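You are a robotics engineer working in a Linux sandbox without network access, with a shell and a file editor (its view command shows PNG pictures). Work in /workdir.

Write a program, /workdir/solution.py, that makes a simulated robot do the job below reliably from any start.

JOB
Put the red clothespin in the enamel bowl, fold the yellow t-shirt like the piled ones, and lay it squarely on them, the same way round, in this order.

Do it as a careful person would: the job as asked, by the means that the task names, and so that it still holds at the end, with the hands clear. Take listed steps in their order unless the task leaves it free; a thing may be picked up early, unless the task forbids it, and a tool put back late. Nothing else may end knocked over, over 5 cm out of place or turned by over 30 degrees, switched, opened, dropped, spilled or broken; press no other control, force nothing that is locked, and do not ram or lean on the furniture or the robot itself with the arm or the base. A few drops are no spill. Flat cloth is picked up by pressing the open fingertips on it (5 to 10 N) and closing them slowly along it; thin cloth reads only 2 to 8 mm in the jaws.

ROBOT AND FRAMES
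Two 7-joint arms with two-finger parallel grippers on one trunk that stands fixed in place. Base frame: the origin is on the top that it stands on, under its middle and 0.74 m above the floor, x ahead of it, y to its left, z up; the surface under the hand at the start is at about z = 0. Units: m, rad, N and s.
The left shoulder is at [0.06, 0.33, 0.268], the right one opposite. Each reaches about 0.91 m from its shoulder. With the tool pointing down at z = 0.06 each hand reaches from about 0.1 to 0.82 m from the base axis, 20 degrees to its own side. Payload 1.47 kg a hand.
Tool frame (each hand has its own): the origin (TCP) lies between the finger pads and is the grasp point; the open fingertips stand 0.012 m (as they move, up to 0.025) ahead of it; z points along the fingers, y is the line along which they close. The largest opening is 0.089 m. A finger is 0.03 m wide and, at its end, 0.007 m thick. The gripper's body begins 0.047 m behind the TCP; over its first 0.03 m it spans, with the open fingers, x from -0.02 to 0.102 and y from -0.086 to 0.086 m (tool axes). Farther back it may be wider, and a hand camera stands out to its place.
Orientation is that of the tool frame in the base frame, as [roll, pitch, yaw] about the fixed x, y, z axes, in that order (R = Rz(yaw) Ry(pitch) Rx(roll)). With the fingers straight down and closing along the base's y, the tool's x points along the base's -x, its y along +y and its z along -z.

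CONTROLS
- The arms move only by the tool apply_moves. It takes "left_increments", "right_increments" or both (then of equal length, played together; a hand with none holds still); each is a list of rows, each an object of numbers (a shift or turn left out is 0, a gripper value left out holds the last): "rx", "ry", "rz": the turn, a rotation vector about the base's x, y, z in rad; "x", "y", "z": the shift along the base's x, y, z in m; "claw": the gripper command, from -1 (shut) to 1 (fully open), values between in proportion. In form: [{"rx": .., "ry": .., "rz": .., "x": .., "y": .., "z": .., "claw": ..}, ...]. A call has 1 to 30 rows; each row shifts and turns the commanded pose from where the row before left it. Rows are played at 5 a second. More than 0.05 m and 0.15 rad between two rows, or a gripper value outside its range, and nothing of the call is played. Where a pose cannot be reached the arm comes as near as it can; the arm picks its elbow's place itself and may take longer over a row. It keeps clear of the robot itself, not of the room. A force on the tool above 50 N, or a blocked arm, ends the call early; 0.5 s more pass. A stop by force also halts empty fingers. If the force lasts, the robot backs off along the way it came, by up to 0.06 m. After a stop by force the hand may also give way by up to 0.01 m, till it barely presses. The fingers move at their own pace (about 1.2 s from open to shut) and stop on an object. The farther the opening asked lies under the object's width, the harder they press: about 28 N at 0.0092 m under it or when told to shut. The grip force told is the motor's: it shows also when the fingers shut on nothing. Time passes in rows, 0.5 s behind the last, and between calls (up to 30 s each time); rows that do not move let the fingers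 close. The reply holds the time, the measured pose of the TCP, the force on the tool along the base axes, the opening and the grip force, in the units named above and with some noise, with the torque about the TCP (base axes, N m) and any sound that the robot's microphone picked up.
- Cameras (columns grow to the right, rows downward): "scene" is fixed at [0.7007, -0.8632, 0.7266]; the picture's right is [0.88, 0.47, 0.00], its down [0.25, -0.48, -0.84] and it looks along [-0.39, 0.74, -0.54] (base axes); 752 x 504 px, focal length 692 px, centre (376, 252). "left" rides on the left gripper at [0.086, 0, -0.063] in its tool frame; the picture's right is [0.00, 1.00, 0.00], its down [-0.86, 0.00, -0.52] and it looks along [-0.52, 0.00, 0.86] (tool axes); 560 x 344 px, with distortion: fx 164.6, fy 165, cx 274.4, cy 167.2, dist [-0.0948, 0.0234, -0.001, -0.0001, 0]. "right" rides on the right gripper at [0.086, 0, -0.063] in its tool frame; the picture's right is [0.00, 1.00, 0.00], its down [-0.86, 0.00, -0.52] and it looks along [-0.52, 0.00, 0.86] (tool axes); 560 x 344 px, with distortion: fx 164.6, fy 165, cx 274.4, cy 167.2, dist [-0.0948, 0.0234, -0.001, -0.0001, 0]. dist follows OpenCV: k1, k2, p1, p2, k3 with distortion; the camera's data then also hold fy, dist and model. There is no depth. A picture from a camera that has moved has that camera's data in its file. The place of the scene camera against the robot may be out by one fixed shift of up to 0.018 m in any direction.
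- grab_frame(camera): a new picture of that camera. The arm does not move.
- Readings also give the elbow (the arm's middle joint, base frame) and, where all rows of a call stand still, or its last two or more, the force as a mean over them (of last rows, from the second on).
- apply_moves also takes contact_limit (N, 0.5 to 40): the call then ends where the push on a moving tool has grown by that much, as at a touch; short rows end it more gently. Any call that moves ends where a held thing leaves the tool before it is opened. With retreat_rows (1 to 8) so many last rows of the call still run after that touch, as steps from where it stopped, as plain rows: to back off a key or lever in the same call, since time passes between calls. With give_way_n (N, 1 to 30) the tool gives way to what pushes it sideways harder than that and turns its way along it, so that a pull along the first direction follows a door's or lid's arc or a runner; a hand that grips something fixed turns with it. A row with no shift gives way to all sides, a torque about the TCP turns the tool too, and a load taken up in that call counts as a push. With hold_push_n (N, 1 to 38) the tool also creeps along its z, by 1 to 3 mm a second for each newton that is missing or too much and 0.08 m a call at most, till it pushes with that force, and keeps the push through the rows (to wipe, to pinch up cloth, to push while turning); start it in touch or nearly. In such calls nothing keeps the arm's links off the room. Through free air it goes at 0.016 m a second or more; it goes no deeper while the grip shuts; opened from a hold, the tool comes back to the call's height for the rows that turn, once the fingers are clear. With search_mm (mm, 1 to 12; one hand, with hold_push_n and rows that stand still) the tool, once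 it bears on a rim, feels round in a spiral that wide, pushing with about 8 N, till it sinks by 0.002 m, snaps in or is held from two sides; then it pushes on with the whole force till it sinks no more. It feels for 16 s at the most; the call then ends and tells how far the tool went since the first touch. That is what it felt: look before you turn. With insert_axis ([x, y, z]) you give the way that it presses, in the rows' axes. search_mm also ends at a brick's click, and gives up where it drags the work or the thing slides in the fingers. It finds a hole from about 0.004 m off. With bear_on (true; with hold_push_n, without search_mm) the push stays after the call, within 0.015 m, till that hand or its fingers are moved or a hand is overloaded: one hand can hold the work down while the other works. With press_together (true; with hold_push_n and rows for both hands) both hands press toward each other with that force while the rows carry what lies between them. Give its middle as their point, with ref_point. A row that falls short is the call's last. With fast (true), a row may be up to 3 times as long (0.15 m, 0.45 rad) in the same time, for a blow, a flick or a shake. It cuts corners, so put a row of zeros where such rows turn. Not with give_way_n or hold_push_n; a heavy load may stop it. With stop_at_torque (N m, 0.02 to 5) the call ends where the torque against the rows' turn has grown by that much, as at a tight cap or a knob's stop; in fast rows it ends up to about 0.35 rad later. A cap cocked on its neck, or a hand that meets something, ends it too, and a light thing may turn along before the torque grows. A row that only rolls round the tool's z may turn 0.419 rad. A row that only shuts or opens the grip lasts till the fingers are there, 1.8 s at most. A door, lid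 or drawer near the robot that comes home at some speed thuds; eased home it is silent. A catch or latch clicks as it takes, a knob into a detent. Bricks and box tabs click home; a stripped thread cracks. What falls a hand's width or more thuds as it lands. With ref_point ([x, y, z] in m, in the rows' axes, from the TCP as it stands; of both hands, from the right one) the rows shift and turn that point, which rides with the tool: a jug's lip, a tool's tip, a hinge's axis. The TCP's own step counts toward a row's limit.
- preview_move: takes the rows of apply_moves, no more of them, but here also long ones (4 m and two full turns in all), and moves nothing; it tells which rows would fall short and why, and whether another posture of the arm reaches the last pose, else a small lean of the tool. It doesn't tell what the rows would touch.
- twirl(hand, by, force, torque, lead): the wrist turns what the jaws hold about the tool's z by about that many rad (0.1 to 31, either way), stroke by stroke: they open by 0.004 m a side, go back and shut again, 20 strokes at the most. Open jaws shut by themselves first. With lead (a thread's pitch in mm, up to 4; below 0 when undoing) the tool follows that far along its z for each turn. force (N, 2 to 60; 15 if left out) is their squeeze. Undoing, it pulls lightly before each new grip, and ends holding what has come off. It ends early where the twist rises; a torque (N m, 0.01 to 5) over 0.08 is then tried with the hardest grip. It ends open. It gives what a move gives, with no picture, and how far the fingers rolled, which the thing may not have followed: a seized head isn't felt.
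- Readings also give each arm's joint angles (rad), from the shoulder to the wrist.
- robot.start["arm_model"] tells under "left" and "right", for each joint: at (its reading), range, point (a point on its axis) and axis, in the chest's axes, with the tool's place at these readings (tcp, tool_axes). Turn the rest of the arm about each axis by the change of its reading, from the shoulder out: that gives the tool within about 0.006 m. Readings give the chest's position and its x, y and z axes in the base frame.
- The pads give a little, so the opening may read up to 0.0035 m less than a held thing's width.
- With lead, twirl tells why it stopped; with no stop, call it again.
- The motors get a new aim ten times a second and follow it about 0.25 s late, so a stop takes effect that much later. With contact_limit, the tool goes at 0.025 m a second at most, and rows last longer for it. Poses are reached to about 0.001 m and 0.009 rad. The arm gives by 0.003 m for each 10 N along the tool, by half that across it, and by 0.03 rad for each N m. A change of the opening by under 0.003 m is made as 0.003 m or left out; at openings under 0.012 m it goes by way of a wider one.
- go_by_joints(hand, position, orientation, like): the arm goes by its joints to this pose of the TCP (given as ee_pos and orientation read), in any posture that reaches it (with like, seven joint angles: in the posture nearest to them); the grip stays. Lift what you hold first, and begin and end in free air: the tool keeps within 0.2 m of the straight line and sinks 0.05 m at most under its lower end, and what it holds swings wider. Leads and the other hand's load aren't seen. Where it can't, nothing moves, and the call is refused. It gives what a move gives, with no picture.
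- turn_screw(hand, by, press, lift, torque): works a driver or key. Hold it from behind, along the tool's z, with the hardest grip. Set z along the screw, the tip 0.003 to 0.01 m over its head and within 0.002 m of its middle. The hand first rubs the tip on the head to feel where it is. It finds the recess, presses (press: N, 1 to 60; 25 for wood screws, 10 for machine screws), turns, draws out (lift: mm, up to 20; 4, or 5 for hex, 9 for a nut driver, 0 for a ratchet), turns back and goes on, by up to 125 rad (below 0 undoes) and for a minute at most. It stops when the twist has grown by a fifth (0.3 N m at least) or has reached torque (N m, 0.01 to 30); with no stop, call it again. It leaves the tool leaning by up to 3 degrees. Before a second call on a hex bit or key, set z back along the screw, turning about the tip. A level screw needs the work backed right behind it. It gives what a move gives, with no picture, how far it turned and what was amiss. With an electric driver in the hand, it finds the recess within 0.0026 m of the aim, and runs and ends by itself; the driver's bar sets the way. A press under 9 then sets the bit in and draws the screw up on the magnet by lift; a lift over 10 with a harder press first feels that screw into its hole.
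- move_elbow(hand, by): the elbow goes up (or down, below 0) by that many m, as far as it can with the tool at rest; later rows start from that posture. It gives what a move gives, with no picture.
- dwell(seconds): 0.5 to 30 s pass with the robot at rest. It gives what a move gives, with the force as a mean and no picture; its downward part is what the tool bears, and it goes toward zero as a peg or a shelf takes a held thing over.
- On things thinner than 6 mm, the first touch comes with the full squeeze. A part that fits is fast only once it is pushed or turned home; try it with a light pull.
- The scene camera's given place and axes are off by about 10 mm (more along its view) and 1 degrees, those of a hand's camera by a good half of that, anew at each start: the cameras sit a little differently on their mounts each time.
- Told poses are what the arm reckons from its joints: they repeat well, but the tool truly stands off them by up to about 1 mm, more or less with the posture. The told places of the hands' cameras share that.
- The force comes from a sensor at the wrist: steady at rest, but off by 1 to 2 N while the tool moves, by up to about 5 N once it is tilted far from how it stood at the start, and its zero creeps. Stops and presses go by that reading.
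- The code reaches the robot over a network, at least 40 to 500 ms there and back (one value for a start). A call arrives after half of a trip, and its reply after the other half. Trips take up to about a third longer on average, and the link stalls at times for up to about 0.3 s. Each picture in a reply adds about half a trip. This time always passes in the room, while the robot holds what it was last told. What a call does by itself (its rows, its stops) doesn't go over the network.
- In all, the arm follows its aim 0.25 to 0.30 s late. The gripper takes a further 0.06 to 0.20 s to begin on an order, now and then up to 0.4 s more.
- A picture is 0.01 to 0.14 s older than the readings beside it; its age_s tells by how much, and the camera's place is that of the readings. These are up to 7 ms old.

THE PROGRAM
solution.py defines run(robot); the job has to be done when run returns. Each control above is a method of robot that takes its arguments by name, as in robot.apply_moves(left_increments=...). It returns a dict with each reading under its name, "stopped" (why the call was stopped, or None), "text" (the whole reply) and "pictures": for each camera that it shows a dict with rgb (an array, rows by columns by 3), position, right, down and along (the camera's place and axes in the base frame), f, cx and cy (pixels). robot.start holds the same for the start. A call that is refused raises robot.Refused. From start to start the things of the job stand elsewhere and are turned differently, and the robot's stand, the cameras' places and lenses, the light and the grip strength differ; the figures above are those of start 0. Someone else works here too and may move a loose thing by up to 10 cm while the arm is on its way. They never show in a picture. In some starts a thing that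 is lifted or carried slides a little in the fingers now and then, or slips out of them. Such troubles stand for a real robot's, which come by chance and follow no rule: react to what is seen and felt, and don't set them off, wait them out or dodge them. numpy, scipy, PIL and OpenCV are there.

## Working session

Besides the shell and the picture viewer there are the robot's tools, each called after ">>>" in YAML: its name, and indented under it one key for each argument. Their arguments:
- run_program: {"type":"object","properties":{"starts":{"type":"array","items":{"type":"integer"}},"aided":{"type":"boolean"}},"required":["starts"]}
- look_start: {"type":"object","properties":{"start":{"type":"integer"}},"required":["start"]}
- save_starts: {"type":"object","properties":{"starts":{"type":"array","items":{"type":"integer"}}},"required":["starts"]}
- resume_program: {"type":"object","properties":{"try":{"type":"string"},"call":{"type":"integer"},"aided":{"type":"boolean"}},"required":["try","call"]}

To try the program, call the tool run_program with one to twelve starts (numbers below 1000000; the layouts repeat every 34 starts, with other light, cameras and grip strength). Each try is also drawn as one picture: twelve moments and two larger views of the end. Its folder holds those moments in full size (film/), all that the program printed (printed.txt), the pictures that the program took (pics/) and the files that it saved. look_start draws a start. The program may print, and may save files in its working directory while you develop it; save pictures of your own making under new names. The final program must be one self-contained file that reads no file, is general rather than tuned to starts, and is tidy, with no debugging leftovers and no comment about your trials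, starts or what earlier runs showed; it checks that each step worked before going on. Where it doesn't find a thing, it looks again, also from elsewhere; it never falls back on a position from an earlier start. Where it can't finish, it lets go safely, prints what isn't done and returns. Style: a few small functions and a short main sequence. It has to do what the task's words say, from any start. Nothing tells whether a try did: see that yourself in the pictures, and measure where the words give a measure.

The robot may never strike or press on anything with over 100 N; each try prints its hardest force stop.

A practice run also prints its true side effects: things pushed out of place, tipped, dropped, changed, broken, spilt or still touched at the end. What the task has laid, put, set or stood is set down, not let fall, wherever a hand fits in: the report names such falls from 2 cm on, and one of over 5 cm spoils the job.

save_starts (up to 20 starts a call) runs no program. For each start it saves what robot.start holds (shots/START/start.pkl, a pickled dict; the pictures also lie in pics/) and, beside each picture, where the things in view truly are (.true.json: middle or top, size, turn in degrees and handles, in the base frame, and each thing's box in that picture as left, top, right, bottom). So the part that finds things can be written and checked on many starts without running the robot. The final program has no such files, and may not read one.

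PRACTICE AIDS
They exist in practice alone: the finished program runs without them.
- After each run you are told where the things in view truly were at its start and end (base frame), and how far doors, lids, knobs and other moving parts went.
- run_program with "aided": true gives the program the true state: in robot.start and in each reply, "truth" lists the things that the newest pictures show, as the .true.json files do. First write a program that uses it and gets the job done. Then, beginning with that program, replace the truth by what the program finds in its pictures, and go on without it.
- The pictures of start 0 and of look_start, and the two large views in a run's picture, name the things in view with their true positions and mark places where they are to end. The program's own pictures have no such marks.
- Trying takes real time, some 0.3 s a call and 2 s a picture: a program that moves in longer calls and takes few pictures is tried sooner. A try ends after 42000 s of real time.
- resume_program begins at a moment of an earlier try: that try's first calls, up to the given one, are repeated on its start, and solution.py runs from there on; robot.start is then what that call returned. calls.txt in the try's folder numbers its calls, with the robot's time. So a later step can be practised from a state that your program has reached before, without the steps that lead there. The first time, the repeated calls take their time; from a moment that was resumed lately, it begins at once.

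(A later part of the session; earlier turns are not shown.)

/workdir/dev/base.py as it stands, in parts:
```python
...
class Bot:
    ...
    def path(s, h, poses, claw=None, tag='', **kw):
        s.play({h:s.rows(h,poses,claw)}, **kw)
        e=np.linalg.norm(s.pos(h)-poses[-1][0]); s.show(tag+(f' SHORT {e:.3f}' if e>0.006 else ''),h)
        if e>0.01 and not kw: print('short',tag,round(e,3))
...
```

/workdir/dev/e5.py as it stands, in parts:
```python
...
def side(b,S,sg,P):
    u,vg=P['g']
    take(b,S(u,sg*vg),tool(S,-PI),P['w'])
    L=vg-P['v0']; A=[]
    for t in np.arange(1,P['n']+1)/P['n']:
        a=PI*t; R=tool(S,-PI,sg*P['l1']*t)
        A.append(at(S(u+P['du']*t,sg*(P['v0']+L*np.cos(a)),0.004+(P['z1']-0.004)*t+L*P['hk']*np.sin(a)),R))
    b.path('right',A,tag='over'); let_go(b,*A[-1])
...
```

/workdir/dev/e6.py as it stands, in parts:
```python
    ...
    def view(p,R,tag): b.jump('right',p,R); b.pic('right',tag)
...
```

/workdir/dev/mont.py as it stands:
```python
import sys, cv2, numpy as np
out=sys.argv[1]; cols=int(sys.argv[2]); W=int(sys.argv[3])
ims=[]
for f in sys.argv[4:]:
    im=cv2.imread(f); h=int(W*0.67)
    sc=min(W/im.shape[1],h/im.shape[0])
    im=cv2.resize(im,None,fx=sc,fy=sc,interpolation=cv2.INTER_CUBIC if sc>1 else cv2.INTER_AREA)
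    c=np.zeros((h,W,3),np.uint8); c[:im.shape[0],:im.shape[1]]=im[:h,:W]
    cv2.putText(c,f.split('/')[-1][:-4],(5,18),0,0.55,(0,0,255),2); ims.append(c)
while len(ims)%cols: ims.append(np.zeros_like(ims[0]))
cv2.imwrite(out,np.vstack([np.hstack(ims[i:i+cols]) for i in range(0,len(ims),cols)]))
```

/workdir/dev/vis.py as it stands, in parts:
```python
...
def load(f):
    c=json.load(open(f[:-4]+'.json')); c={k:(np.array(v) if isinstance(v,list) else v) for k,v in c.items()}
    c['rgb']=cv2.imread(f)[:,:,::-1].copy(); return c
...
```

View /workdir/view/a.png

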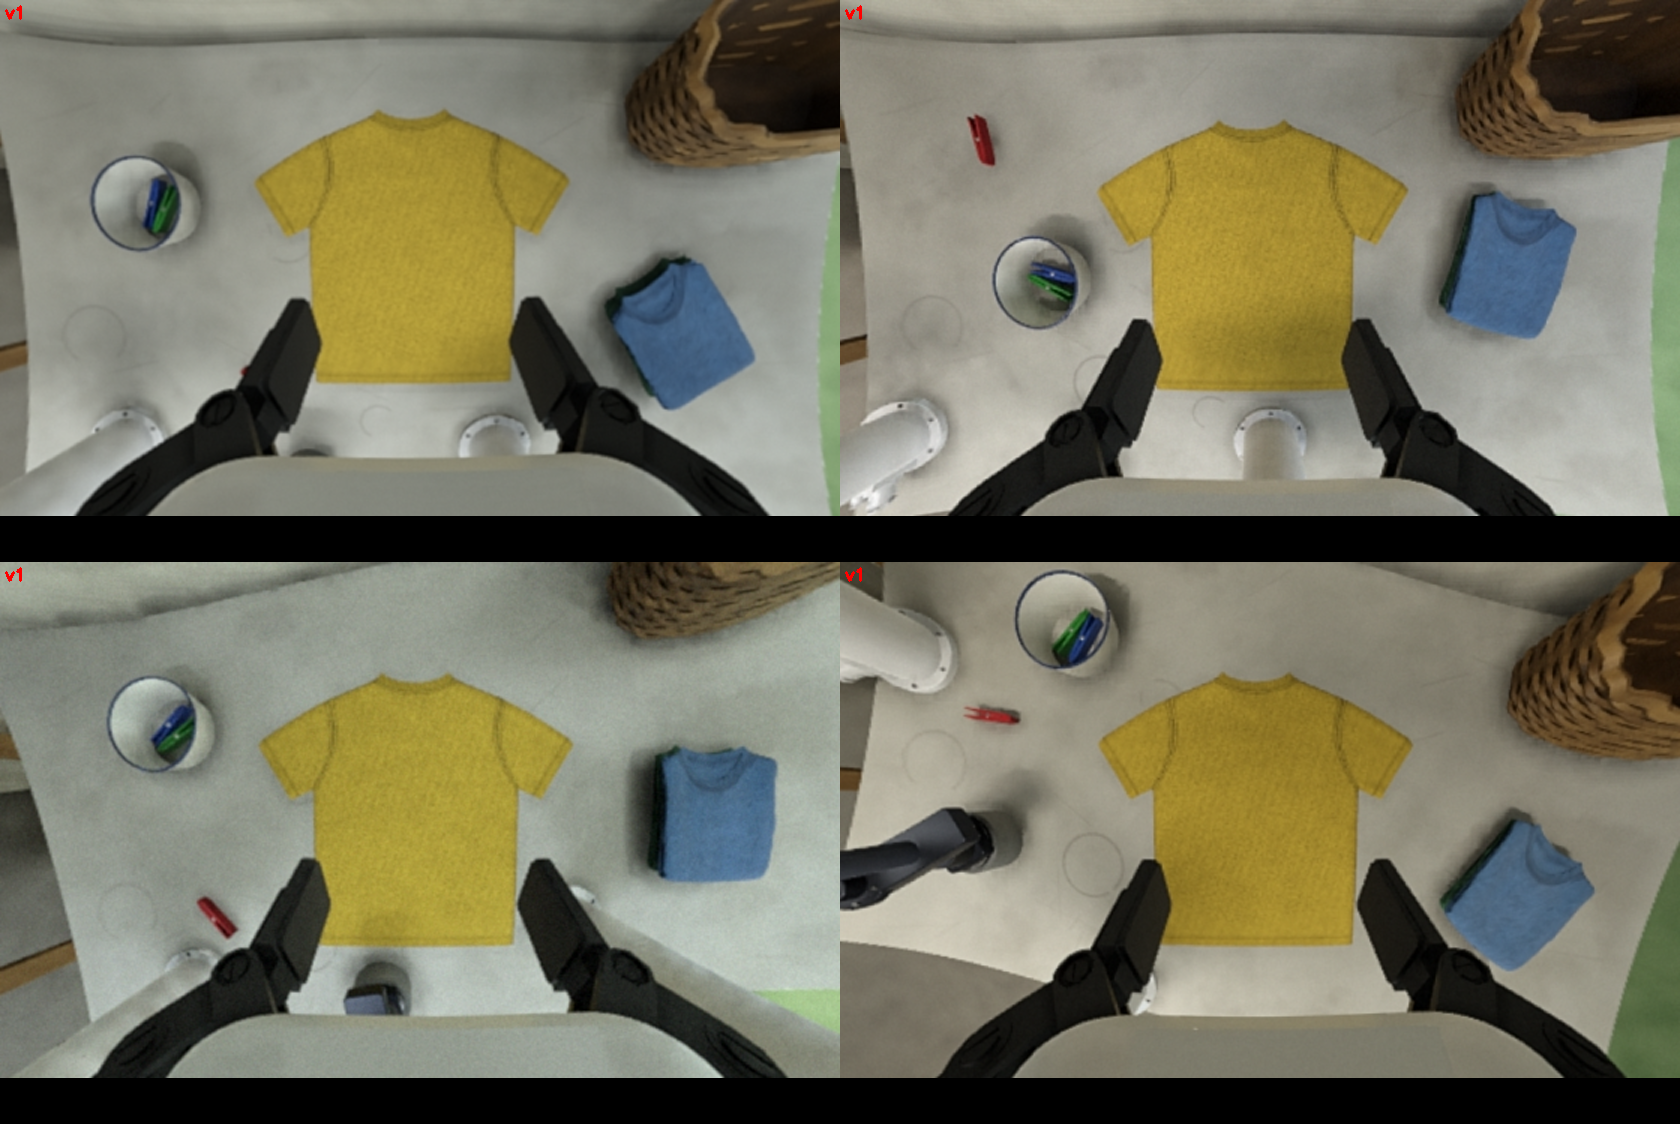

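```bash
cd /workdir; cat > dev/truth.py <<'E'
import json,numpy as np
def truth(i):
    th={}
    for c in ['scene','left','right']:
        for t in json.load(open(f'/workdir/shots/{i%34}/pics/000_{c}.true.json'))['things']: th[t['name']]=t
    return th
def shirt(th):
    t=th['yellow t-shirt']; c=np.array(t['own_corners']); o=(c[0]+c[1])/2; d=np.array(t['neck'])-o
    return o[:2],np.arctan2(d[1],d[0])
E
python3 - <<'E'
import sys; sys.path.insert(0,'/workdir/dev')
from truth import *
L=np.array([.06,.33]);R=np.array([.06,-.33])
for i in range(34):
    th=truth(i); o,y=shirt(th); s=f'{i:2d} yaw{np.degrees(y):4.0f} hem({o[0]:.2f},{o[1]:.2f}) r{np.linalg.norm(o-R):.2f} '
    for n in ('red clothespin','enamel bowl'):
        if n not in th: s+=' -- '; continue
        p=np.array(th[n]['centre'][:2]); d=p-o; u=d@[np.cos(y),np.sin(y)]; v=d@[-np.sin(y),np.cos(y)]
        s+=f'| {n[:3]} ({p[0]:.2f},{p[1]:.2f}) uv({u:.2f},{v:.2f}) L{np.linalg.norm(p-L):.2f} R{np.linalg.norm(p-R):.2f} '
    print(s)
E
grep -h pinch runs/008_start{13,14,18,0}/log.txt | cut -c1-130
```

```text
 0 yaw  46 hem(0.31,-0.36) r0.25 | red (0.17,0.15) uv(0.27,0.45) L0.21 R0.49 | ena (0.34,0.24) uv(0.46,0.40) L0.29 R0.64 
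 1 yaw   0 hem(0.18,-0.19) r0.19 | red (0.18,0.07) uv(0.00,0.26) L0.29 R0.42 | ena (0.48,0.23) uv(0.30,0.42) L0.43 R0.70 
 2 yaw  49 hem(0.34,-0.30) r0.28 | red (0.09,0.06) uv(0.11,0.42) L0.27 R0.39 | ena (0.36,0.25) uv(0.42,0.35) L0.31 R0.65 
 3 yaw  -2 hem(0.19,-0.23) r0.16 | red (0.13,0.10) uv(-0.07,0.33) L0.24 R0.44 | ena (0.42,0.17) uv(0.21,0.40) L0.39 R0.61 
 4 yaw   3 hem(0.17,-0.20) r0.17 | red (0.34,0.12) uv(0.18,0.30) L0.35 R0.52 | ena (0.59,0.19) uv(0.44,0.36) L0.55 R0.74 
 5 yaw  -2 hem(0.16,-0.15) r0.21 | red (0.31,0.22) uv(0.14,0.38) L0.27 R0.61 | ena (0.45,0.20) uv(0.28,0.35) L0.41 R0.66 
 6 yaw  -2 hem(0.13,-0.07) r0.26 | red (0.05,0.11) uv(-0.09,0.18) L0.22 R0.44 | ena (0.42,0.28) uv(0.28,0.36) L0.37 R0.71 
 7 yaw   4 hem(0.17,-0.26) r0.13 | red (0.45,0.05) uv(0.30,0.29) L0.49 R0.55 | ena (0.61,0.20) uv(0.47,0.43) L0.57 R0.77 
 8 yaw   4 hem(0.18,-0.22) r0.16 | red (0.30,0.06) uv(0.13,0.27) L0.36 R0.46 | ena (0.37,0.36) uv(0.22,0.57) L0.31 R0.76 
 9 yaw  -1 hem(0.21,-0.10) r0.27 | red (0.29,0.16) uv(0.08,0.26) L0.29 R0.54 | ena (0.50,0.40) uv(0.29,0.50) L0.45 R0.85 
10 yaw -16 hem(0.21,-0.11) r0.26 | red (0.14,0.21) uv(-0.15,0.29) L0.15 R0.54 | ena (0.50,0.14) uv(0.21,0.33) L0.48 R0.65 
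11 yaw  45 hem(0.24,-0.28) r0.19 | red (0.12,0.07) uv(0.16,0.33) L0.27 R0.40 | ena (0.18,0.20) uv(0.29,0.38) L0.18 R0.54 
12 yaw  45 hem(0.35,-0.33) r0.29 | red (0.21,0.13) uv(0.23,0.41) L0.26 R0.48 | ena (0.17,-0.04) uv(0.08,0.32) L0.39 R0.31 
13 yaw  45 hem(0.28,-0.33) r0.22 | red (0.21,0.09) uv(0.25,0.34) L0.29 R0.44 | ena (0.29,0.23) uv(0.41,0.39) L0.25 R0.61 
14 yaw  48 hem(0.30,-0.34) r0.25 | red (0.19,0.05) uv(0.22,0.35) L0.31 R0.40 | ena (0.29,0.21) uv(0.40,0.38) L0.26 R0.59 
15 yaw  45 hem(0.32,-0.32) r0.26 | red (0.20,0.08) uv(0.19,0.37) L0.29 R0.43 | ena (0.32,0.20) uv(0.37,0.37) L0.29 R0.59 
16 yaw  -7 hem(0.13,-0.08) r0.26 | red (0.20,0.32) uv(0.02,0.40) L0.14 R0.66 | ena (0.47,0.37) uv(0.28,0.48) L0.41 R0.81 
17 yaw  -2 hem(0.17,-0.20) r0.17 | red (0.33,0.20) uv(0.15,0.41) L0.29 R0.60 | ena (0.47,0.17) uv(0.29,0.38) L0.44 R0.64 
18 yaw  41 hem(0.30,-0.34) r0.24 | red (0.25,-0.06) uv(0.15,0.23) L0.44 R0.33 | ena (0.22,0.16) uv(0.27,0.43) L0.23 R0.52 
19 yaw   0 hem(0.15,-0.25) r0.12 | red (0.15,-0.01) uv(-0.00,0.24) L0.35 R0.33 | ena (0.31,0.01) uv(0.16,0.27) L0.40 R0.42 
20 yaw  45 hem(0.34,-0.32) r0.28 | red (0.20,0.01) uv(0.14,0.33) L0.35 R0.37 | ena (0.23,0.27) uv(0.34,0.50) L0.18 R0.62 
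21 yaw   0 hem(0.15,-0.20) r0.16 | red (0.31,0.17) uv(0.15,0.37) L0.29 R0.56 | ena (0.48,0.18) uv(0.32,0.38) L0.44 R0.66 
22 yaw   0 hem(0.15,-0.30) r0.10 | red (0.58,0.17) uv(0.43,0.47) L0.55 R0.72 | ena (0.34,0.04) uv(0.19,0.34) L0.41 R0.46 
23 yaw  45 hem(0.31,-0.36) r0.25 | red (0.17,-0.08) uv(0.10,0.30) L0.42 R0.27 | ena (0.24,0.15) uv(0.31,0.41) L0.25 R0.52 
24 yaw -10 hem(0.07,-0.07) r0.26 | red (0.17,0.26) uv(0.05,0.35) L0.13 R0.60 | ena (0.50,0.26) uv(0.36,0.40) L0.44 R0.73 
25 yaw  -5 hem(0.20,-0.29) r0.15 | red (0.31,-0.06) uv(0.09,0.23) L0.46 R0.37 | ena (0.50,0.17) uv(0.27,0.48) L0.47 R0.67 
26 yaw  59 hem(0.30,-0.39) r0.25 | red (0.11,0.18) uv(0.39,0.45) L0.16 R0.51 | ena (0.32,0.20) uv(0.51,0.29) L0.29 R0.59 
27 yaw   0 hem(0.19,-0.22) r0.17 | red (0.22,0.10) uv(0.02,0.32) L0.28 R0.46 | ena (0.57,0.17) uv(0.38,0.39) L0.53 R0.71 
28 yaw -13 hem(0.11,-0.01) r0.32 | red (0.19,0.21) uv(0.02,0.23) L0.18 R0.55 | ena (0.41,0.41) uv(0.19,0.48) L0.36 R0.81 
29 yaw  -7 hem(0.08,-0.05) r0.28 | red (0.42,0.23) uv(0.30,0.32) L0.37 R0.66 | ena (0.49,0.39) uv(0.35,0.49) L0.43 R0.84 
30 yaw   3 hem(0.15,-0.23) r0.14 | red (0.18,0.11) uv(0.04,0.34) L0.25 R0.46 | ena (0.44,0.16) uv(0.31,0.38) L0.42 R0.62 
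31 yaw  -0 hem(0.14,-0.01) r0.33 | red (0.32,0.24) uv(0.18,0.25) L0.27 R0.62 | ena (0.17,0.50) uv(0.03,0.51) L0.20 R0.84 
32 yaw   1 hem(0.19,-0.17) r0.20 | red (0.28,0.34) uv(0.10,0.51) L0.22 R0.70 | ena (0.47,0.22) uv(0.29,0.39) L0.43 R0.69 
33 yaw   2 hem(0.17,-0.21) r0.16 | red (0.39,0.09) uv(0.23,0.29) L0.41 R0.54 | ena (0.62,0.20) uv(0.46,0.39) L0.58 R0.77 
[13.4 338] pinch R p=[0.3426, 0.0348, 0.0272] f=[0.1, -0.6, 6.7] gap=0.0032 g=26.8 q=[ 0.9  0.3 -0.   2.3  0.   0.5  0.1] 
[24.3 861] pinch R p=[0.6472, -0.2672, 0.0269] f=[-0.7, 0.6, 7.8] gap=0.0028 g=23.2 q=[ 0.1  0.7  0.   1.7 -0.   0.8 -0.7] 
[41.9 1333] pinch R p=[0.299, -0.3192, 0.0271] f=[1.0, 1.2, 6.4] gap=0.0048 g=27.1 q=[ 0.1 -0.3 -0.   3.1 -0.   0.4 -2.3] 
[70.8 2379] pinch R p=[0.5924, -0.0249, 0.0273] f=[-0.6, -2.2, 7.9] gap=0.0036 g=27.5 q=[ 0.5  0.8  0.   1.4 -0.1  1.  -1.8] 
[13.3 288] pinch R p=[0.348, 0.0314, 0.0275] f=[0.5, 0.3, 6.8] gap=0.0028 g=27.7 q=[0.9 0.3 0.  2.3 0.  0.5 0.1] 
[24.4 846] pinch R p=[0.6754, -0.2678, 0.0275] f=[-1.2, 1.1, 7.3] gap=0.0021 g=28.0 q=[ 0.1  0.7  0.   1.6 -0.   0.8 -0.7] 
[42.4 1275] pinch R p=[0.3194, -0.3297, 0.0273] f=[0.8, 1.1, 6.7] gap=0.0039 g=27.9 q=[ 0.  -0.2 -0.   3.  -0.   0.4 -2.4] 
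[66.6 2100] pinch R p=[0.485, -0.149, 0.0329] f=[1.7, 1.3, 7.4] gap=0.0108 g=27.9 q=[ 0.4  0.3 -0.   2.4  0.1  0.4 -2.1] 
[14.1 379] pinch R p=[0.3804, 0.023, 0.0272] f=[-0.4, -0.2, 6.9] gap=0.0036 g=24.8 q=[ 0.9  0.4 -0.   2.2  0.   0.6  0.1] 
[25.1 840] pinch R p=[0.6635, -0.2997, 0.0271] f=[-0.9, 0.8, 7.6] gap=0.002 g=25.3 q=[ 0.   0.7  0.   1.7 -0.   0.8 -0.7] 
[42.5 1299] pinch R p=[0.322, -0.3246, 0.0273] f=[1.1, 1.3, 6.2] gap=0.0048 g=15.3 q=[ 0.1 -0.2 -0.1  3.  -0.   0.4 -2.2] 
[62.9 2081] pinch R p=[0.4973, -0.1787, 0.0326] f=[1.3, 1.9, 7.9] gap=0.0081 g=20.3 q=[ 0.3  0.3  0.   2.4  0.3  0.3 -2.2] 
[17.6 630] pinch R p=[0.361, 0.0073, 0.0273] f=[0.7, -1.1, 7.3] gap=0.0036 g=6.8 q=[ 0.8  0.3 -0.   2.3  0.   0.5  0. ] 
[32.4 1248] pinch R p=[0.6705, -0.2918, 0.0269] f=[-0.3, 0.6, 6.3] gap=0.0036 g=7.1 q=[ 0.   0.7  0.   1.6 -0.   0.8 -0.7] 
[47.7 1631] pinch R p=[0.3112, -0.3593, 0.0268] f=[0.7, 1.7, 6.5] gap=0.002 g=20.9 q=[-0.1 -0.2 -0.1  3.  -0.1  0.3 -2.5] 
[69.8 2248] pinch R p=[0.4357, -0.2284, 0.0289] f=[0.9, 1.4, 7.3] gap=0.004 g=28.5 q=[ 0.3  0.1 -0.   2.6  0.3  0.3 -2.4] 
```

```bash
cd /workdir; python3 dev/mont.py view/a.png 3 600 runs/008_start14/{half_s,pack,lift_s,carry_s,over_s,end}.png runs/008_start13/{half_s,half_l,pack}.png; ls runs/008_start14
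```

```text
calls.txt
carry_l.json
carry_l.png
carry_r.json
carry_r.png
carry_s.json
carry_s.png
end.json
end.png
end_s.json
end_s.png
film
film.png
frame.json
grip.json
grip.png
grip2.json
grip2.png
half_l.json
half_l.png
half_r.json
half_r.png
half_s.json
half_s.png
lift_l.json
lift_l.png
lift_r.json
lift_r.png
lift_s.json
lift_s.png
log.txt
over_l.json
over_l.png
over_r.json
over_r.png
over_s.json
over_s.png
pack.json
pack.png
pics
pile.json
printed.txt
solution.py
strip.json
strip.png
```

View /workdir/view/a.png

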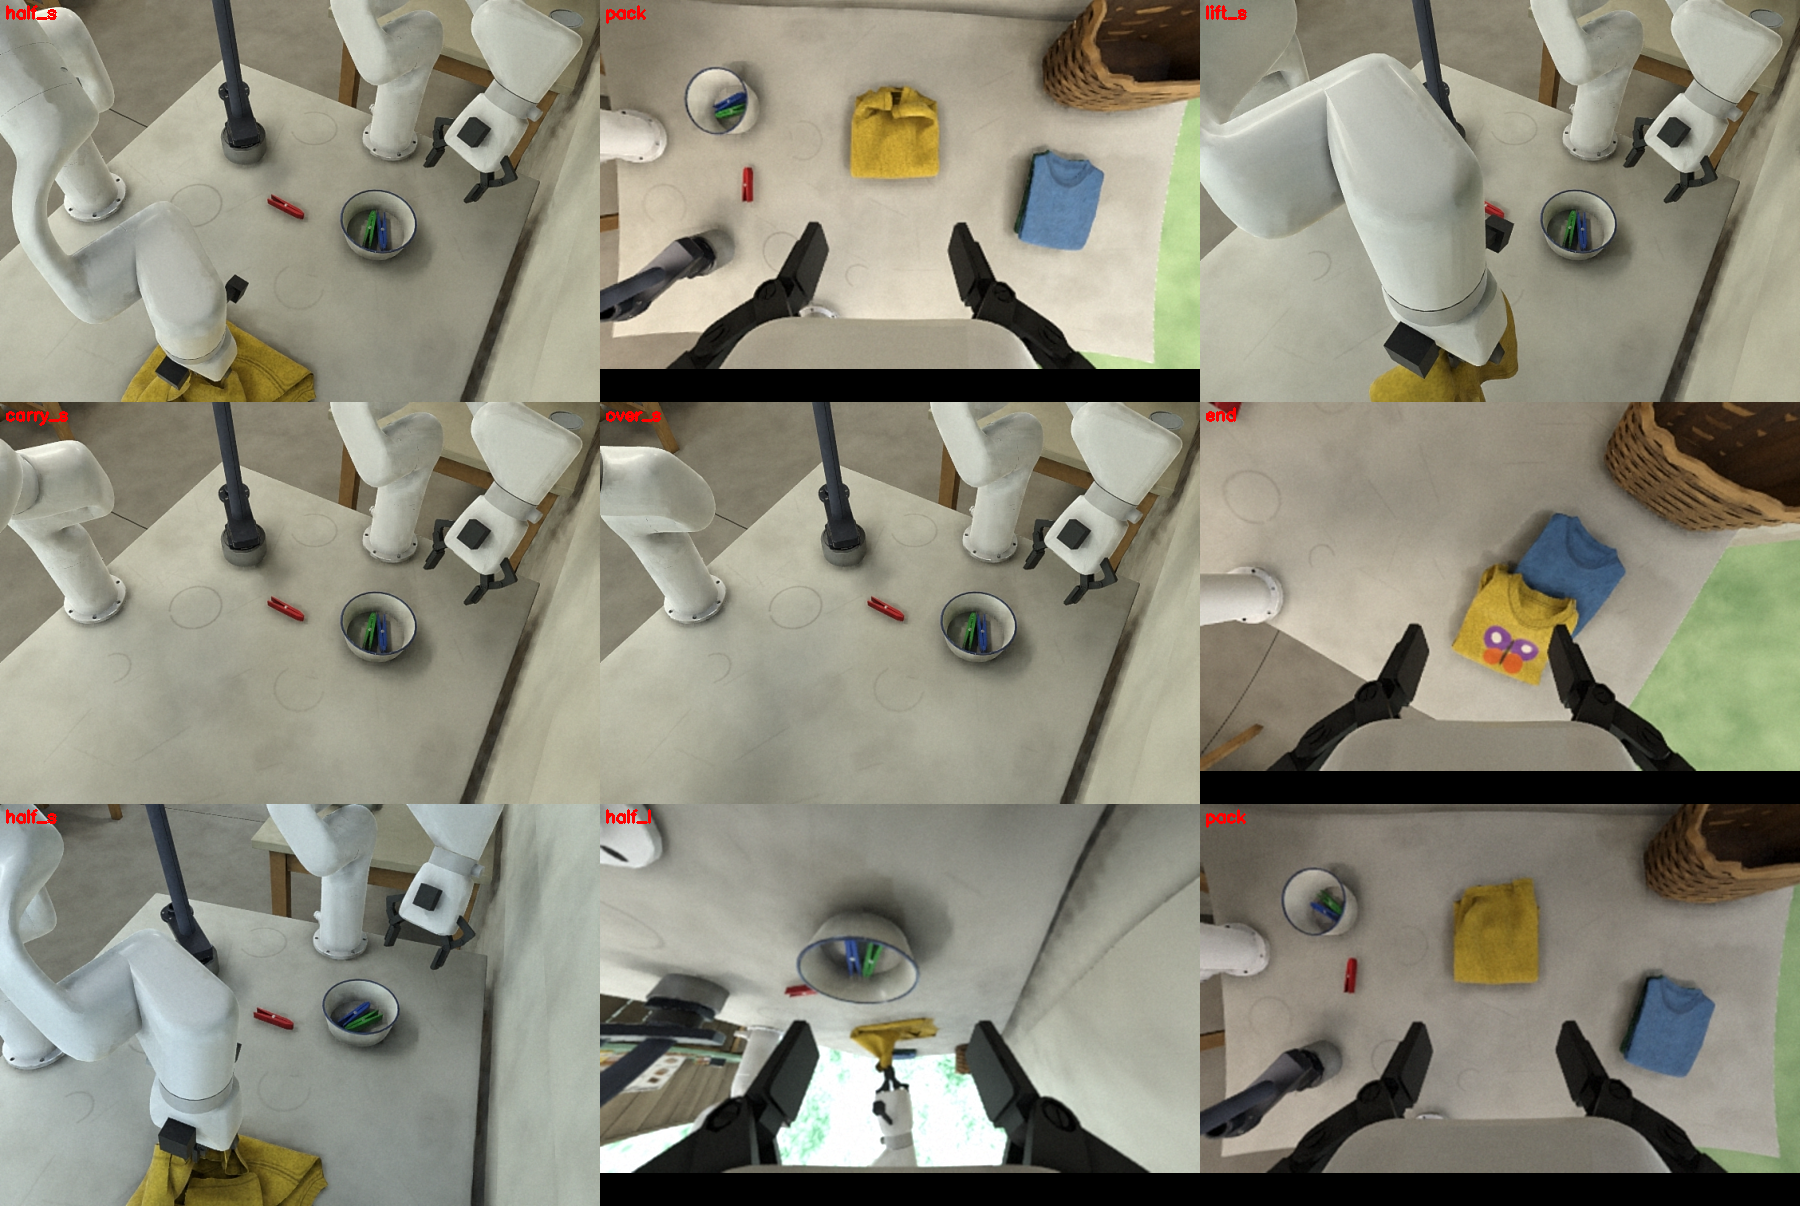

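```bash
cd /workdir; mkdir -p src; cat > src/a_head.py <<'E'
"""Put the red clothespin in the bowl, fold the yellow t-shirt and lay it on the pile.

The shirt lies face down.  Its sides are folded in and its hem is brought up to the collar; the
packet is then lifted by its fold, turned round and laid over on the pile, so that it ends face up.
"""
from collections import namedtuple

import cv2
import numpy as np
from scipy.optimize import least_squares
from scipy.spatial.transform import Rotation

PI = np.pi
UP = np.array([0.0, 0.0, 1.0])

# The gripper (m).
FULL_OPENING = 0.089
TIP_AHEAD = 0.025                       # fingertips ahead of the TCP, when nearly shut
WRIST_BEHIND = 0.272                    # wrist behind the fingertips
CAMERA_IN_TOOL = np.array([0.086, 0.0, -0.063])
CAMERA_PITCH = 0.544                    # the tool's pitch at which its camera looks straight down

# The things (m).  The shirt's outline is given along (hem to neck) and across (to the left).
BOWL_RADIUS, BOWL_HEIGHT = 0.071, 0.05
PILE_HEIGHT = 0.04
HALF_SHIRT = [(0.0, 0.1665), (0.266, 0.1665), (0.252, 0.203), (0.343, 0.258), (0.412, 0.137),
              (0.44, 0.068), (0.452, 0.054), (0.434, 0.02)]
SHIRT_OUTLINE = np.array(HALF_SHIRT + [(u, -v) for u, v in HALF_SHIRT[::-1]], np.float32)


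class Trouble(Exception):
    """A step could not be done."""


def turn(axis, angle):
    return Rotation.from_rotvec(np.multiply(axis, angle)).as_matrix()


def heading(angle):
    return np.array([np.cos(angle), np.sin(angle), 0.0])


def bearing(vector):
    return np.arctan2(vector[1], vector[0])


def wrapped(angle, period=2 * PI):
    return (angle + period / 2) % period - period / 2


def down(yaw, pitch=0.0):
    """The tool pointing down, its camera looking toward yaw; pitch raises the camera's side."""
    return turn(UP, yaw) @ turn([0, 1, 0], pitch) @ np.diag([-1.0, 1.0, -1.0])


class Patch(namedtuple("Patch", "x y yaw length width", defaults=(0.0, 0.0))):
    """A place on the table with a direction, and the size of what lies there."""

    def at(self, along=0.0, across=0.0, z=0.0):
        return np.array([self.x, self.y, 0.0]) + turn(UP, self.yaw) @ [along, across, z]

    def local(self, points):
        return (np.asarray(points)[..., :2] - self[:2]) @ turn(UP, self.yaw)[:2, :2]


E
cat > src/b_see.py <<'E'
# ---------------------------------------------------------------------------------- seeing

class View:
    """A picture, balanced to the grey of the table, with its camera."""

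    def __init__(self, picture, mount_error=np.zeros(6)):
        rgb = picture["rgb"].astype(np.float32)
        grey = (np.ptp(rgb, axis=2) < 0.25 * rgb.max(2)) & (rgb.max(2) > 80)
        self.rgb = rgb * (170 / np.median(rgb[grey], axis=0)) if grey.sum() > 2000 else rgb
        self.lens = np.array([[picture["f"], 0, picture["cx"]],
                              [0, picture.get("fy", picture["f"]), picture["cy"]], [0, 0, 1.0]])
        self.dist = np.array(picture.get("dist", np.zeros(5)), float)
        self.told = (np.array(picture["position"]),
                     np.array([picture[k] for k in ("right", "down", "along")]).T)
        self.correct(mount_error)

    def correct(self, mount_error):
        place, axes = self.told
        self.place, self.axes = place + axes @ mount_error[:3], axes @ turn(mount_error[3:], 1)

    def on_level(self, pixels, z):
        """Where the pixels' rays meet the level z, as rows of (x, y)."""
        flat = cv2.undistortPoints(np.float64(pixels).reshape(-1, 1, 2), self.lens, self.dist)[:, 0]
        rays = np.c_[flat, np.ones(len(flat))] @ self.axes.T
        reach = (z - self.place[2]) / np.minimum(rays[:, 2:], -1e-3)
        return self.place[:2] + reach * rays[:, :2]

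    def from_above(self, patch, half, z, step=0.002):
        """The level z round a patch as a square picture (rows run along it), and its grid."""
        ticks = np.arange(-half, half + step / 2, step)
        grid = np.stack(np.meshgrid(ticks, ticks, indexing="ij"), -1)
        points = patch.at(z=z) + grid @ turn(UP, patch.yaw)[:, :2].T
        x, y, depth = np.moveaxis((points - self.place) @ self.axes, -1, 0)
        x, y = x / np.maximum(depth, 1e-3), y / np.maximum(depth, 1e-3)
        r2 = np.minimum(x * x + y * y, 20)
        bulge = 1 + self.dist[0] * r2 + self.dist[1] * r2 ** 2
        column, row = (np.float32(v * bulge * k[i] + k[2]) for i, (v, k) in enumerate(zip((x, y), self.lens)))
        return cv2.remap(self.rgb, column, row, cv2.INTER_LINEAR), points[..., :2]


def coloured(rgb, name):
    """Which pixels have this colour."""
    hue_from, hue_to, saturation, value = {
        "red": (-22, 12, 0.55, 45), "yellow": (40, 66, 0.45, 60),
        "green": (100, 150, 0.5, 35), "blue": (195, 240, 0.3, 55)}[name]
    h, s, v = np.moveaxis(cv2.cvtColor(np.float32(rgb), cv2.COLOR_RGB2HSV), -1, 0)
    return ((h - hue_from) % 360 < hue_to - hue_from) & (s > saturation) & (v > value)


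def blobs(mask, least=12):
    """The connected parts of a mask, largest first."""
    count, labels, stats, _ = cv2.connectedComponentsWithStats(np.uint8(mask))
    order = 1 + np.argsort(-stats[1:, cv2.CC_STAT_AREA])
    return [labels == i for i in order[:20] if stats[i, cv2.CC_STAT_AREA] >= least]


def spread_of(points):
    """The patch that has the middle and the spread of these points; its yaw is the long way."""
    variances, axes = np.linalg.eigh(np.cov(points.T))
    return Patch(*points.mean(0), bearing(axes[:, 1]), *np.sqrt(12 * np.abs(variances[::-1])))


TABLE = Patch(0.4, -0.1, 0.0)
TABLE_HALF = 0.76


def find_pin(view):
    """The red clothespin, or None."""
    rgb, points = view.from_above(TABLE, TABLE_HALF, 0.012)
    red = cv2.morphologyEx(np.uint8(coloured(rgb, "red")), cv2.MORPH_CLOSE, np.ones((3, 3)))
    for blob in blobs(red, 100):
        pin = spread_of(points[blob])
        if 0.06 < pin.length < 0.125 and 0.008 < pin.width < min(0.045, 0.6 * pin.length):
            return pin
    return None


def find_bowl(view):
    """The bowl, known by its blue rim, or None.  Its yaw is that of the green pin in it."""
    rgb, points = view.from_above(TABLE, TABLE_HALF, BOWL_HEIGHT)
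    blueness = (rgb[..., 2] - rgb[..., :2].mean(-1)) / (rgb.mean(-1) + 40)
    line = np.clip(cv2.morphologyEx(blueness, cv2.MORPH_TOPHAT, np.ones((9, 9))), 0, 0.2)
    radius = np.hypot(*np.mgrid[-44:45, -44:45]) * 0.002
    rim = np.abs(radius - BOWL_RADIUS) < 0.003
    beside = np.abs(np.abs(radius - BOWL_RADIUS) - 0.012) < 0.003
    score = cv2.filter2D(line, -1, rim / rim.sum() - beside / beside.sum())
    middle = points[np.unravel_index(score.argmax(), score.shape)]
    green = coloured(rgb, "green") & (np.linalg.norm(points - middle, axis=-1) < BOWL_RADIUS)
    print('bowl score %.3f' % score.max()) if 0 else 0 #DEV
    find_bowl.score = score.max() #DEV
    if score.max() < 0.05:
        return None
    return Patch(*middle, spread_of(points[green]).yaw if green.sum() > 30 else 0.0)


E
cat > dev/t_pin.py <<'E'
import sys,pickle; sys.path.insert(0,'/workdir/dev')
from truth import *
exec(open('src/a_head.py').read()+open('src/b_see.py').read())
for i in range(34):
    st=pickle.load(open(f'shots/{i}/start.pkl','rb')); th=truth(i); s=f'{i:2d}'
    for c in ('scene','left','right'):
        v=View(st['pictures'][c]); p=find_pin(v); b=find_bowl(v); t=th['red clothespin']
        s+=f' | {c[0]} '+(f'p {1000*np.hypot(p.x-t["centre"][0],p.y-t["centre"][1]):3.0f} {np.degrees(wrapped(p.yaw-np.radians(t["yaw"]),PI)):3.0f}' if p else 'p   -   -')
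        t=th['enamel bowl']
        s+=(f' b {1000*np.hypot(b.x-t["centre"][0],b.y-t["centre"][1]):3.0f}' if b else ' b   -')+f' {find_bowl.score:.2f}'
    print(s)
E
time python3 dev/t_pin.py
```

```text
 0 | s p  18  -2 b  11 0.06 | l p   -   - b   3 0.09 | r p   -   - b  13 0.09
 1 | s p  16  -0 b  17 0.13 | l p   -   - b   9 0.09 | r p   -   - b  12 0.08
 2 | s p  13  -2 b  12 0.09 | l p   -   - b   3 0.13 | r p   -   - b   8 0.05
 3 | s p   5   0 b   6 0.12 | l p   -   - b   7 0.08 | r p   -   - b  12 0.06
 4 | s p  31  -1 b  38 0.09 | l p   3   0 b   1 0.06 | r p  10   0 b  14 0.05
 5 | s p  19   0 b  14 0.13 | l p   8  -1 b   5 0.11 | r p  16   2 b  13 0.09
 6 | s p  19  -1 b  21 0.06 | l p   -   - b   7 0.11 | r p   -   - b   7 0.12
 7 | s p  21  -2 b  15 0.06 | l p   9   2 b   7 0.05 | r p   -   - b   - 0.04
 8 | s p  15   1 b  12 0.12 | l p   5   0 b   4 0.11 | r p   6  -2 b  14 0.07
 9 | s p  18   1 b  19 0.13 | l p   4  -0 b   7 0.07 | r p  15   1 b  13 0.06
10 | s p  12   1 b  21 0.10 | l p   -   - b   1 0.09 | r p   -   - b  12 0.05
11 | s p   3  -0 b   4 0.12 | l p   -   - b   - 0.01 | r p   -   - b   - 0.01
12 | s p  51  -0 b  36 0.09 | l p   4   1 b   - 0.04 | r p   7   1 b   7 0.08
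13 | s p  25   0 b  25 0.10 | l p   -   - b   9 0.08 | r p   -   - b   - 0.05
14 | s p  18   0 b  17 0.12 | l p   -   - b   4 0.09 | r p   -   - b   - 0.05
15 | s p   2   1 b   7 0.09 | l p   -   - b   4 0.09 | r p   -   - b  20 0.05
16 | s p  14  -1 b  19 0.06 | l p   -   - b   6 0.11 | r p   -   - b   9 0.06
17 | s p  31  -2 b  27 0.10 | l p   9   2 b  10 0.06 | r p  24  -0 b  20 0.06
18 | s p  12   0 b  15 0.13 | l p   -   - b   4 0.08 | r p  10   1 b   - 0.03
19 | s p  22   1 b  18 0.13 | l p   -   - b   1 0.12 | r p   -   - b   - 0.02
20 | s p  22  -2 b  38 0.06 | l p   -   - b   5 0.05 | r p   -   - b   - 0.01
21 | s p  39   1 b  46 0.10 | l p   -   - b   - 0.04 | r p   9  -0 b   5 0.06
22 | s p  18  -1 b  12 0.14 | l p   -   - b   5 0.10 | r p   4   3 b   7 0.12
23 | s p  11   1 b  11 0.13 | l p   -   - b   1 0.07 | r p   -   - b   - 0.01
24 | s p  49   1 b  49 0.08 | l p   -   - b   5 0.09 | r p   -   - b   9 0.07
25 | s p  33  -1 b  23 0.10 | l p   -   - b   2 0.10 | r p   4  -1 b   4 0.13
26 | s p  19   4 b   7 0.10 | l p   -   - b  10 0.08 | r p   -   - b   - 0.03
27 | s p  21   0 b  26 0.09 | l p   -   - b   - 0.05 | r p   -   - b   - 0.03
28 | s p  40  -1 b  35 0.12 | l p   -   - b  12 0.10 | r p   -   - b  10 0.05
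29 | s p  21  -2 b  24 0.12 | l p   -   - b   9 0.05 | r p  18   0 b   - 0.03
30 | s p  22   1 b  20 0.10 | l p   -   - b   4 0.07 | r p   7   2 b   3 0.06
31 | s p   3  -1 b   2 0.10 | l p   7  -3 b   4 0.05 | r p   -   - b   - 0.01
32 | s p   -   - b  16 0.13 | l p  11  -1 b  10 0.08 | r p   -   - b  12 0.09
33 | s p   6  -1 b  10 0.10 | l p   -   - b   - 0.05 | r p  11  -1 b   - 0.03
real	0m19.591s
user	0m18.456s
sys	0m2.047s
```

```bash
cd /workdir; sed -i "s/if score.max() < 0.05:/if score.max() < 0.035:/; /print('bowl score/d" src/b_see.py; cat > src/c_cloth_see.py <<'E'
def cloth_edge(view):
    """Pixels along the edge of the largest yellow thing, where it borders on the bare table."""
    rgb = cv2.resize(view.rgb, None, fx=3, fy=3, interpolation=cv2.INTER_CUBIC)
    parts = blobs(coloured(rgb, "yellow"), 5000)
    if not parts:
        return np.zeros((0, 2))
    yellowness = rgb[..., :2].min(-1) - rgb[..., 2]
    near = cv2.dilate(np.uint8(parts[0]), np.ones((9, 9))) > 0
    cloth = np.uint8(near & (yellowness > 0.5 * np.median(yellowness[parts[0]])))
    edge = max(cv2.findContours(cloth, cv2.RETR_EXTERNAL, cv2.CHAIN_APPROX_NONE)[0], key=len)[::5, 0]
    darkest = cv2.erode(rgb.max(-1), np.ones((15, 15)), borderValue=0)[edge[:, 1], edge[:, 0]]
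    return (edge[darkest > 70] - 1) / 3


def off_outline(points):
    """How far points, given in the shirt's own axes, lie inside its outline."""
    start, run = SHIRT_OUTLINE, np.roll(SHIRT_OUTLINE, -1, 0) - SHIRT_OUTLINE
    offset = points[:, None] - start
    share = np.clip((offset * run).sum(-1) / (run ** 2).sum(-1), 0, 1)
    distance = np.linalg.norm(offset - share[..., None] * run, axis=-1).min(1)
    inside = [cv2.pointPolygonTest(SHIRT_OUTLINE, tuple(p), False) >= 0 for p in points.tolist()]
    return np.where(inside, distance, -distance)


def find_shirt(view):
    """The spread shirt (its place is the middle of the hem), or None."""
    points = view.on_level(cloth_edge(view), 0.002)[::3] if len(cloth_edge(view)) > 150 else None
    if points is None:
        return None
    middle = (points.max(0) + points.min(0)) / 2
    fits = [least_squares(lambda p: off_outline(Patch(*p).local(points)),
                          [*(middle - 0.23 * heading(yaw)[:2]), yaw], loss="soft_l1", f_scale=0.004, max_nfev=25)
            for yaw in np.arange(8) * PI / 4]
    best = min(fits, key=lambda fit: fit.cost)
    find_shirt.q = np.mean(np.abs(best.fun) < 0.008) #DEV
    return Patch(*best.x[:2], wrapped(best.x[2])) if np.mean(np.abs(best.fun) < 0.008) > 0.75 else None


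def fit_shirt_and_camera(views, shirt):
    """The shirt's place and the error of the camera's mount that make all views agree."""
    edges = [cloth_edge(view) for view in views]

    def misfit(p):
        parts = [p[3:] * [1, 1, 1, 0.5, 0.5, 0.5] * 0.5]
        for view, edge in zip(views, edges):
            view.correct(p[3:])
            parts.append(off_outline(Patch(*p[:3]).local(view.on_level(edge, 0.002))))
        return np.concatenate(parts)

    fit = least_squares(misfit, np.r_[shirt[:3], np.zeros(6)], loss="soft_l1", f_scale=0.003, max_nfev=20)
    fit = least_squares(misfit, fit.x, loss="cauchy", f_scale=0.002, max_nfev=20)
    fit_shirt_and_camera.res = fit.fun #DEV
    return Patch(*fit.x[:3]), fit.x[3:]


E
cat > dev/t_shirt.py <<'E'
import sys,pickle,time; sys.path.insert(0,'/workdir/dev')
from truth import *
from vis import load
exec(''.join(open('src/'+f).read() for f in ('a_head.py','b_see.py','c_cloth_see.py')))
im=np.full((1100,1200,3),255,np.uint8)
cv2.polylines(im,[np.int32(SHIRT_OUTLINE[:,::-1]*[2000,-2000]+[600,1000])],True,(0,0,255))
for i in (1,22,24,26):
    import os
    V={k:View(load(f'runs/009_start{i}/{k}.png')) for k in ('v0','v1','v2','v3') if os.path.exists(f'runs/009_start{i}/{k}.png')}
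    o,y=shirt(truth(i))
    def err(s): return np.round(1000*Patch(*o,y).local(s[:2]),1), round(np.degrees(s.yaw-y),2)
    for k,v in V.items():
        t=time.time(); s=find_shirt(v); print(i,k,s and err(s),round(find_shirt.q,2),round(time.time()-t,1), 'bowl',find_bowl(v) is not None,round(find_bowl.score,3),'pin',find_pin(v) is not None)
    s=find_shirt(V['v1'])
    for ks in (['v1'],['v1','v3'],['v0','v1'],list(V)):
        if not all(k in V for k in ks): continue
        t=time.time(); S,fix=fit_shirt_and_camera([V[k] for k in ks],s); print('   ',ks,err(S),np.round(fix*1000,1),round(1000*np.median(np.abs(fit_shirt_and_camera.res)),2),round(time.time()-t,1))
    for v in V.values():
        for p in S.local(v.on_level(cloth_edge(v),0.002)): cv2.circle(im,(int(600+2000*p[1]),int(1000-2000*p[0])),1,(0,0,0))
cv2.imwrite('view/a.png',im)
E
time python3 dev/t_shirt.py
```

```text
1 v0 (array([-11.4,  -2.8]), np.float64(0.28)) 1.0 0.5 bowl True 0.081 pin False
1 v1 (array([ 4.5, -1.7]), np.float64(0.37)) 1.0 0.4 bowl True 0.095 pin False
1 v2 (array([-4. ,  5.4]), np.float64(0.1)) 1.0 0.4 bowl False 0.031 pin False
1 v3 (array([-2.2, -7.5]), np.float64(-0.09)) 0.95 0.4 bowl False 0.021 pin False
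    ['v1'] (array([-13.1,  -2.3]), np.float64(0.37)) [ -0.    0.   -0.7 -35.5   0.8   0.1] 1.01 0.3
    ['v1', 'v3'] (array([-2.8, -1.6]), np.float64(0.24)) [ -1.6  -1.2  -1.  -18.    3.7   0.2] 1.05 0.5
    ['v0', 'v1'] (array([-3. , -0.1]), np.float64(-0.06)) [-0.7  3.9 -2.7 -7.7  1.6  7.4] 0.9 0.5
    ['v0', 'v1', 'v2', 'v3'] (array([-2.6,  0.6]), np.float64(-0.2)) [-0.4  4.7 -2.  -5.7  1.2  6.5] 1.07 1.0
22 v0 (array([7.5, 1.1]), np.float64(0.33)) 1.0 0.4 bowl True 0.122 pin True
22 v1 (array([-10.5,  -1.5]), np.float64(0.44)) 1.0 0.4 bowl True 0.069 pin True
22 v2 (array([-1.5, -8.9]), np.float64(-0.11)) 0.98 0.4 bowl False 0.019 pin False
22 v3 (array([-2.9,  8.6]), np.float64(0.26)) 0.98 0.4 bowl False 0.018 pin False
    ['v1'] (array([-24.7,  -1.4]), np.float64(0.35)) [ -0.    0.1  -3.6 -28.9   0.8   0. ] 1.0 0.3
    ['v1', 'v3'] (array([-1.8,  0.6]), np.float64(0.43)) [-2.8 -6.9 -5.3  1.9  2.4  0.4] 1.11 0.5
    ['v0', 'v1'] (array([-1.4, -0.4]), np.float64(0.49)) [ 0.1 -2.7 -7.1 11.4 -1.9  1. ] 0.9 0.5
    ['v0', 'v1', 'v2', 'v3'] (array([-1.7,  2.1]), np.float64(-0.1)) [ 1.  -4.5 -6.8  8.7 -5.1  6.9] 1.09 1.1
24 v0 (array([-11. ,   5.2]), np.float64(0.2)) 1.0 0.4 bowl True 0.066 pin False
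24 v1 (array([ 4.1, -4.4]), np.float64(-0.13)) 1.0 0.4 bowl True 0.081 pin True
24 v2 (array([5.3, 7. ]), np.float64(-0.3)) 1.0 0.4 bowl False 0.013 pin False
24 v3 (array([-7.4, -4.8]), np.float64(-0.52)) 0.94 0.5 bowl False 0.017 pin False
    ['v1'] (array([-12.1,  -3.6]), np.float64(0.05)) [ -0.    0.   -1.  -32.7  -4.4  -0.2] 1.1 0.2
    ['v1', 'v3'] (array([-2.8,  0.6]), np.float64(-0.2)) [ -4.6  -2.   -1.2 -18.9  -1.4   0.4] 1.05 0.5
    ['v0', 'v1'] (array([-3.7,  1. ]), np.float64(-0.01)) [ -3.5   0.1  -2.2 -16.   -5.4   1.1] 1.26 0.6
    ['v0', 'v1', 'v2', 'v3'] (array([-2.6,  0.3]), np.float64(0.02)) [-4.   4.  -2.4 -6.3 -4.1 -5. ] 1.14 1.0
26 v0 (array([-2.3,  9. ]), np.float64(-0.22)) 1.0 0.5 bowl False 0.033 pin False
26 v1 (array([ 2.3, -3.3]), np.float64(-0.24)) 1.0 0.5 bowl True 0.074 pin True
    ['v1'] (array([-12.5,  -2.8]), np.float64(-0.02)) [ -0.    0.   -0.8 -29.6  -4.3  -0.2] 0.9 0.2
    ['v0', 'v1'] (array([-4.3, -1.2]), np.float64(0.12)) [ -5.4   0.6  -2.3 -12.1   2.2  -8.1] 0.99 0.5
    ['v0', 'v1'] (array([-4.3, -1.2]), np.float64(0.12)) [ -5.4   0.6  -2.3 -12.1   2.2  -8.1] 0.99 0.5
real	0m21.391s
user	0m22.570s
sys	0m0.886s
```

View /workdir/view/a.png

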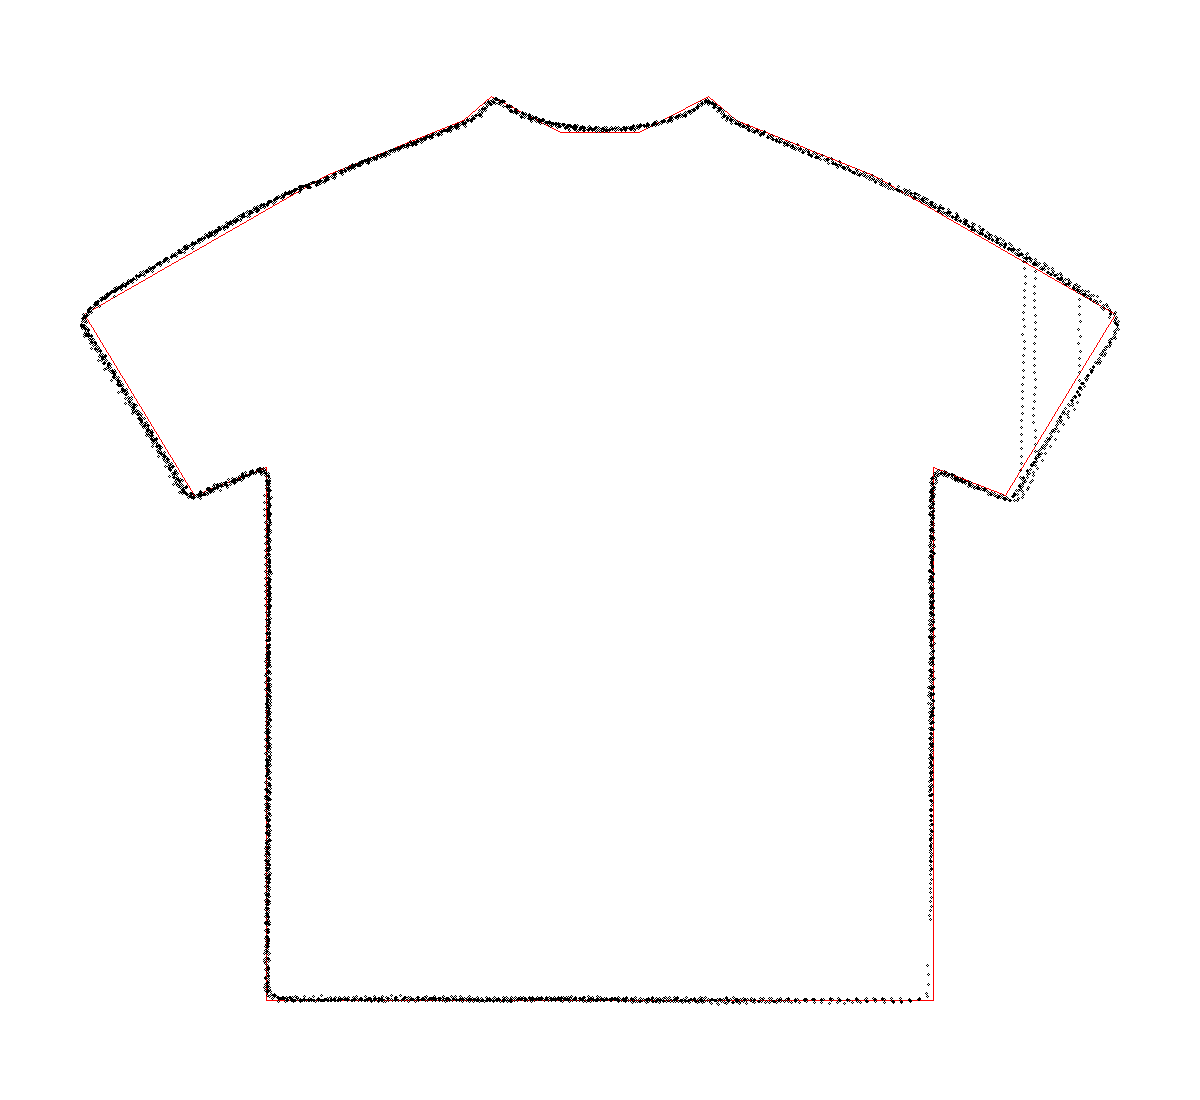

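```bash
cd /workdir; cat > dev/t_tmpl.py <<'E'
import sys,pickle,time,os; sys.path.insert(0,'/workdir/dev')
from truth import *
from vis import load
exec(''.join(open('src/'+f).read() for f in ('a_head.py','b_see.py','c_cloth_see.py')))
D=[]
for i in (1,22,24):
    V=[View(load(f'runs/009_start{i}/{k}.png')) for k in ('v0','v1','v2','v3')]
    o,y=shirt(truth(i)); D.append((Patch(*o,y),V,[cloth_edge(v)[::2] for v in V]))
H=np.array([(0.0, 0.1665), (0.266, 0.1665), (0.252, 0.205), (0.343, 0.260), (0.405, 0.155),(0.44, 0.068), (0.452, 0.054), (0.436, 0.025)])
def f(p):
    global SHIRT_OUTLINE
    h=p[:16].reshape(-1,2); SHIRT_OUTLINE=np.float32(np.r_[h,h[::-1]*[1,-1]]); out=[0.3*(h-H).ravel()]
    for k,(S,V,E) in enumerate(D):
        fix=p[16+6*k:22+6*k]; out.append(fix*0.3)
        for v,e in zip(V,E): v.correct(fix); out.append(off_outline(S.local(v.on_level(e,0.002))))
    return np.concatenate(out)
r=least_squares(f,np.r_[H.ravel(),np.zeros(18)],loss='soft_l1',f_scale=0.001,diff_step=None,x_scale=0.01,max_nfev=30,jac=lambda p:np.stack([(f(p+d)-f(p-d))/4e-4 for d in np.eye(34)*2e-4],1))
print(np.round(r.x[:16].reshape(-1,2),4).tolist(),np.round(r.x[16:].reshape(-1,6)*1000,1),np.median(np.abs(r.fun)))
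E
python3 dev/t_tmpl.py; python3 dev/mont.py view/a.png 3 620 runs/009_start{1,22,24}/v2.png runs/008_start{0,2,9}/end.png
```

```text
[[-0.0012, 0.165], [0.2641, 0.1653], [0.2478, 0.2045], [0.3401, 0.2605], [0.3951, 0.1677], [0.4372, 0.0635], [0.4463, 0.0545], [0.433, 0.0213]] [[ 0.1  3.7 -0.7 -7.3 -0.3  7.3]
 [ 0.7 -5.6 -5.   6.9 -4.2  2. ]
 [-4.2  3.7 -1.2 -6.1 -4.4 -3.3]] 0.0005841346757876498
```

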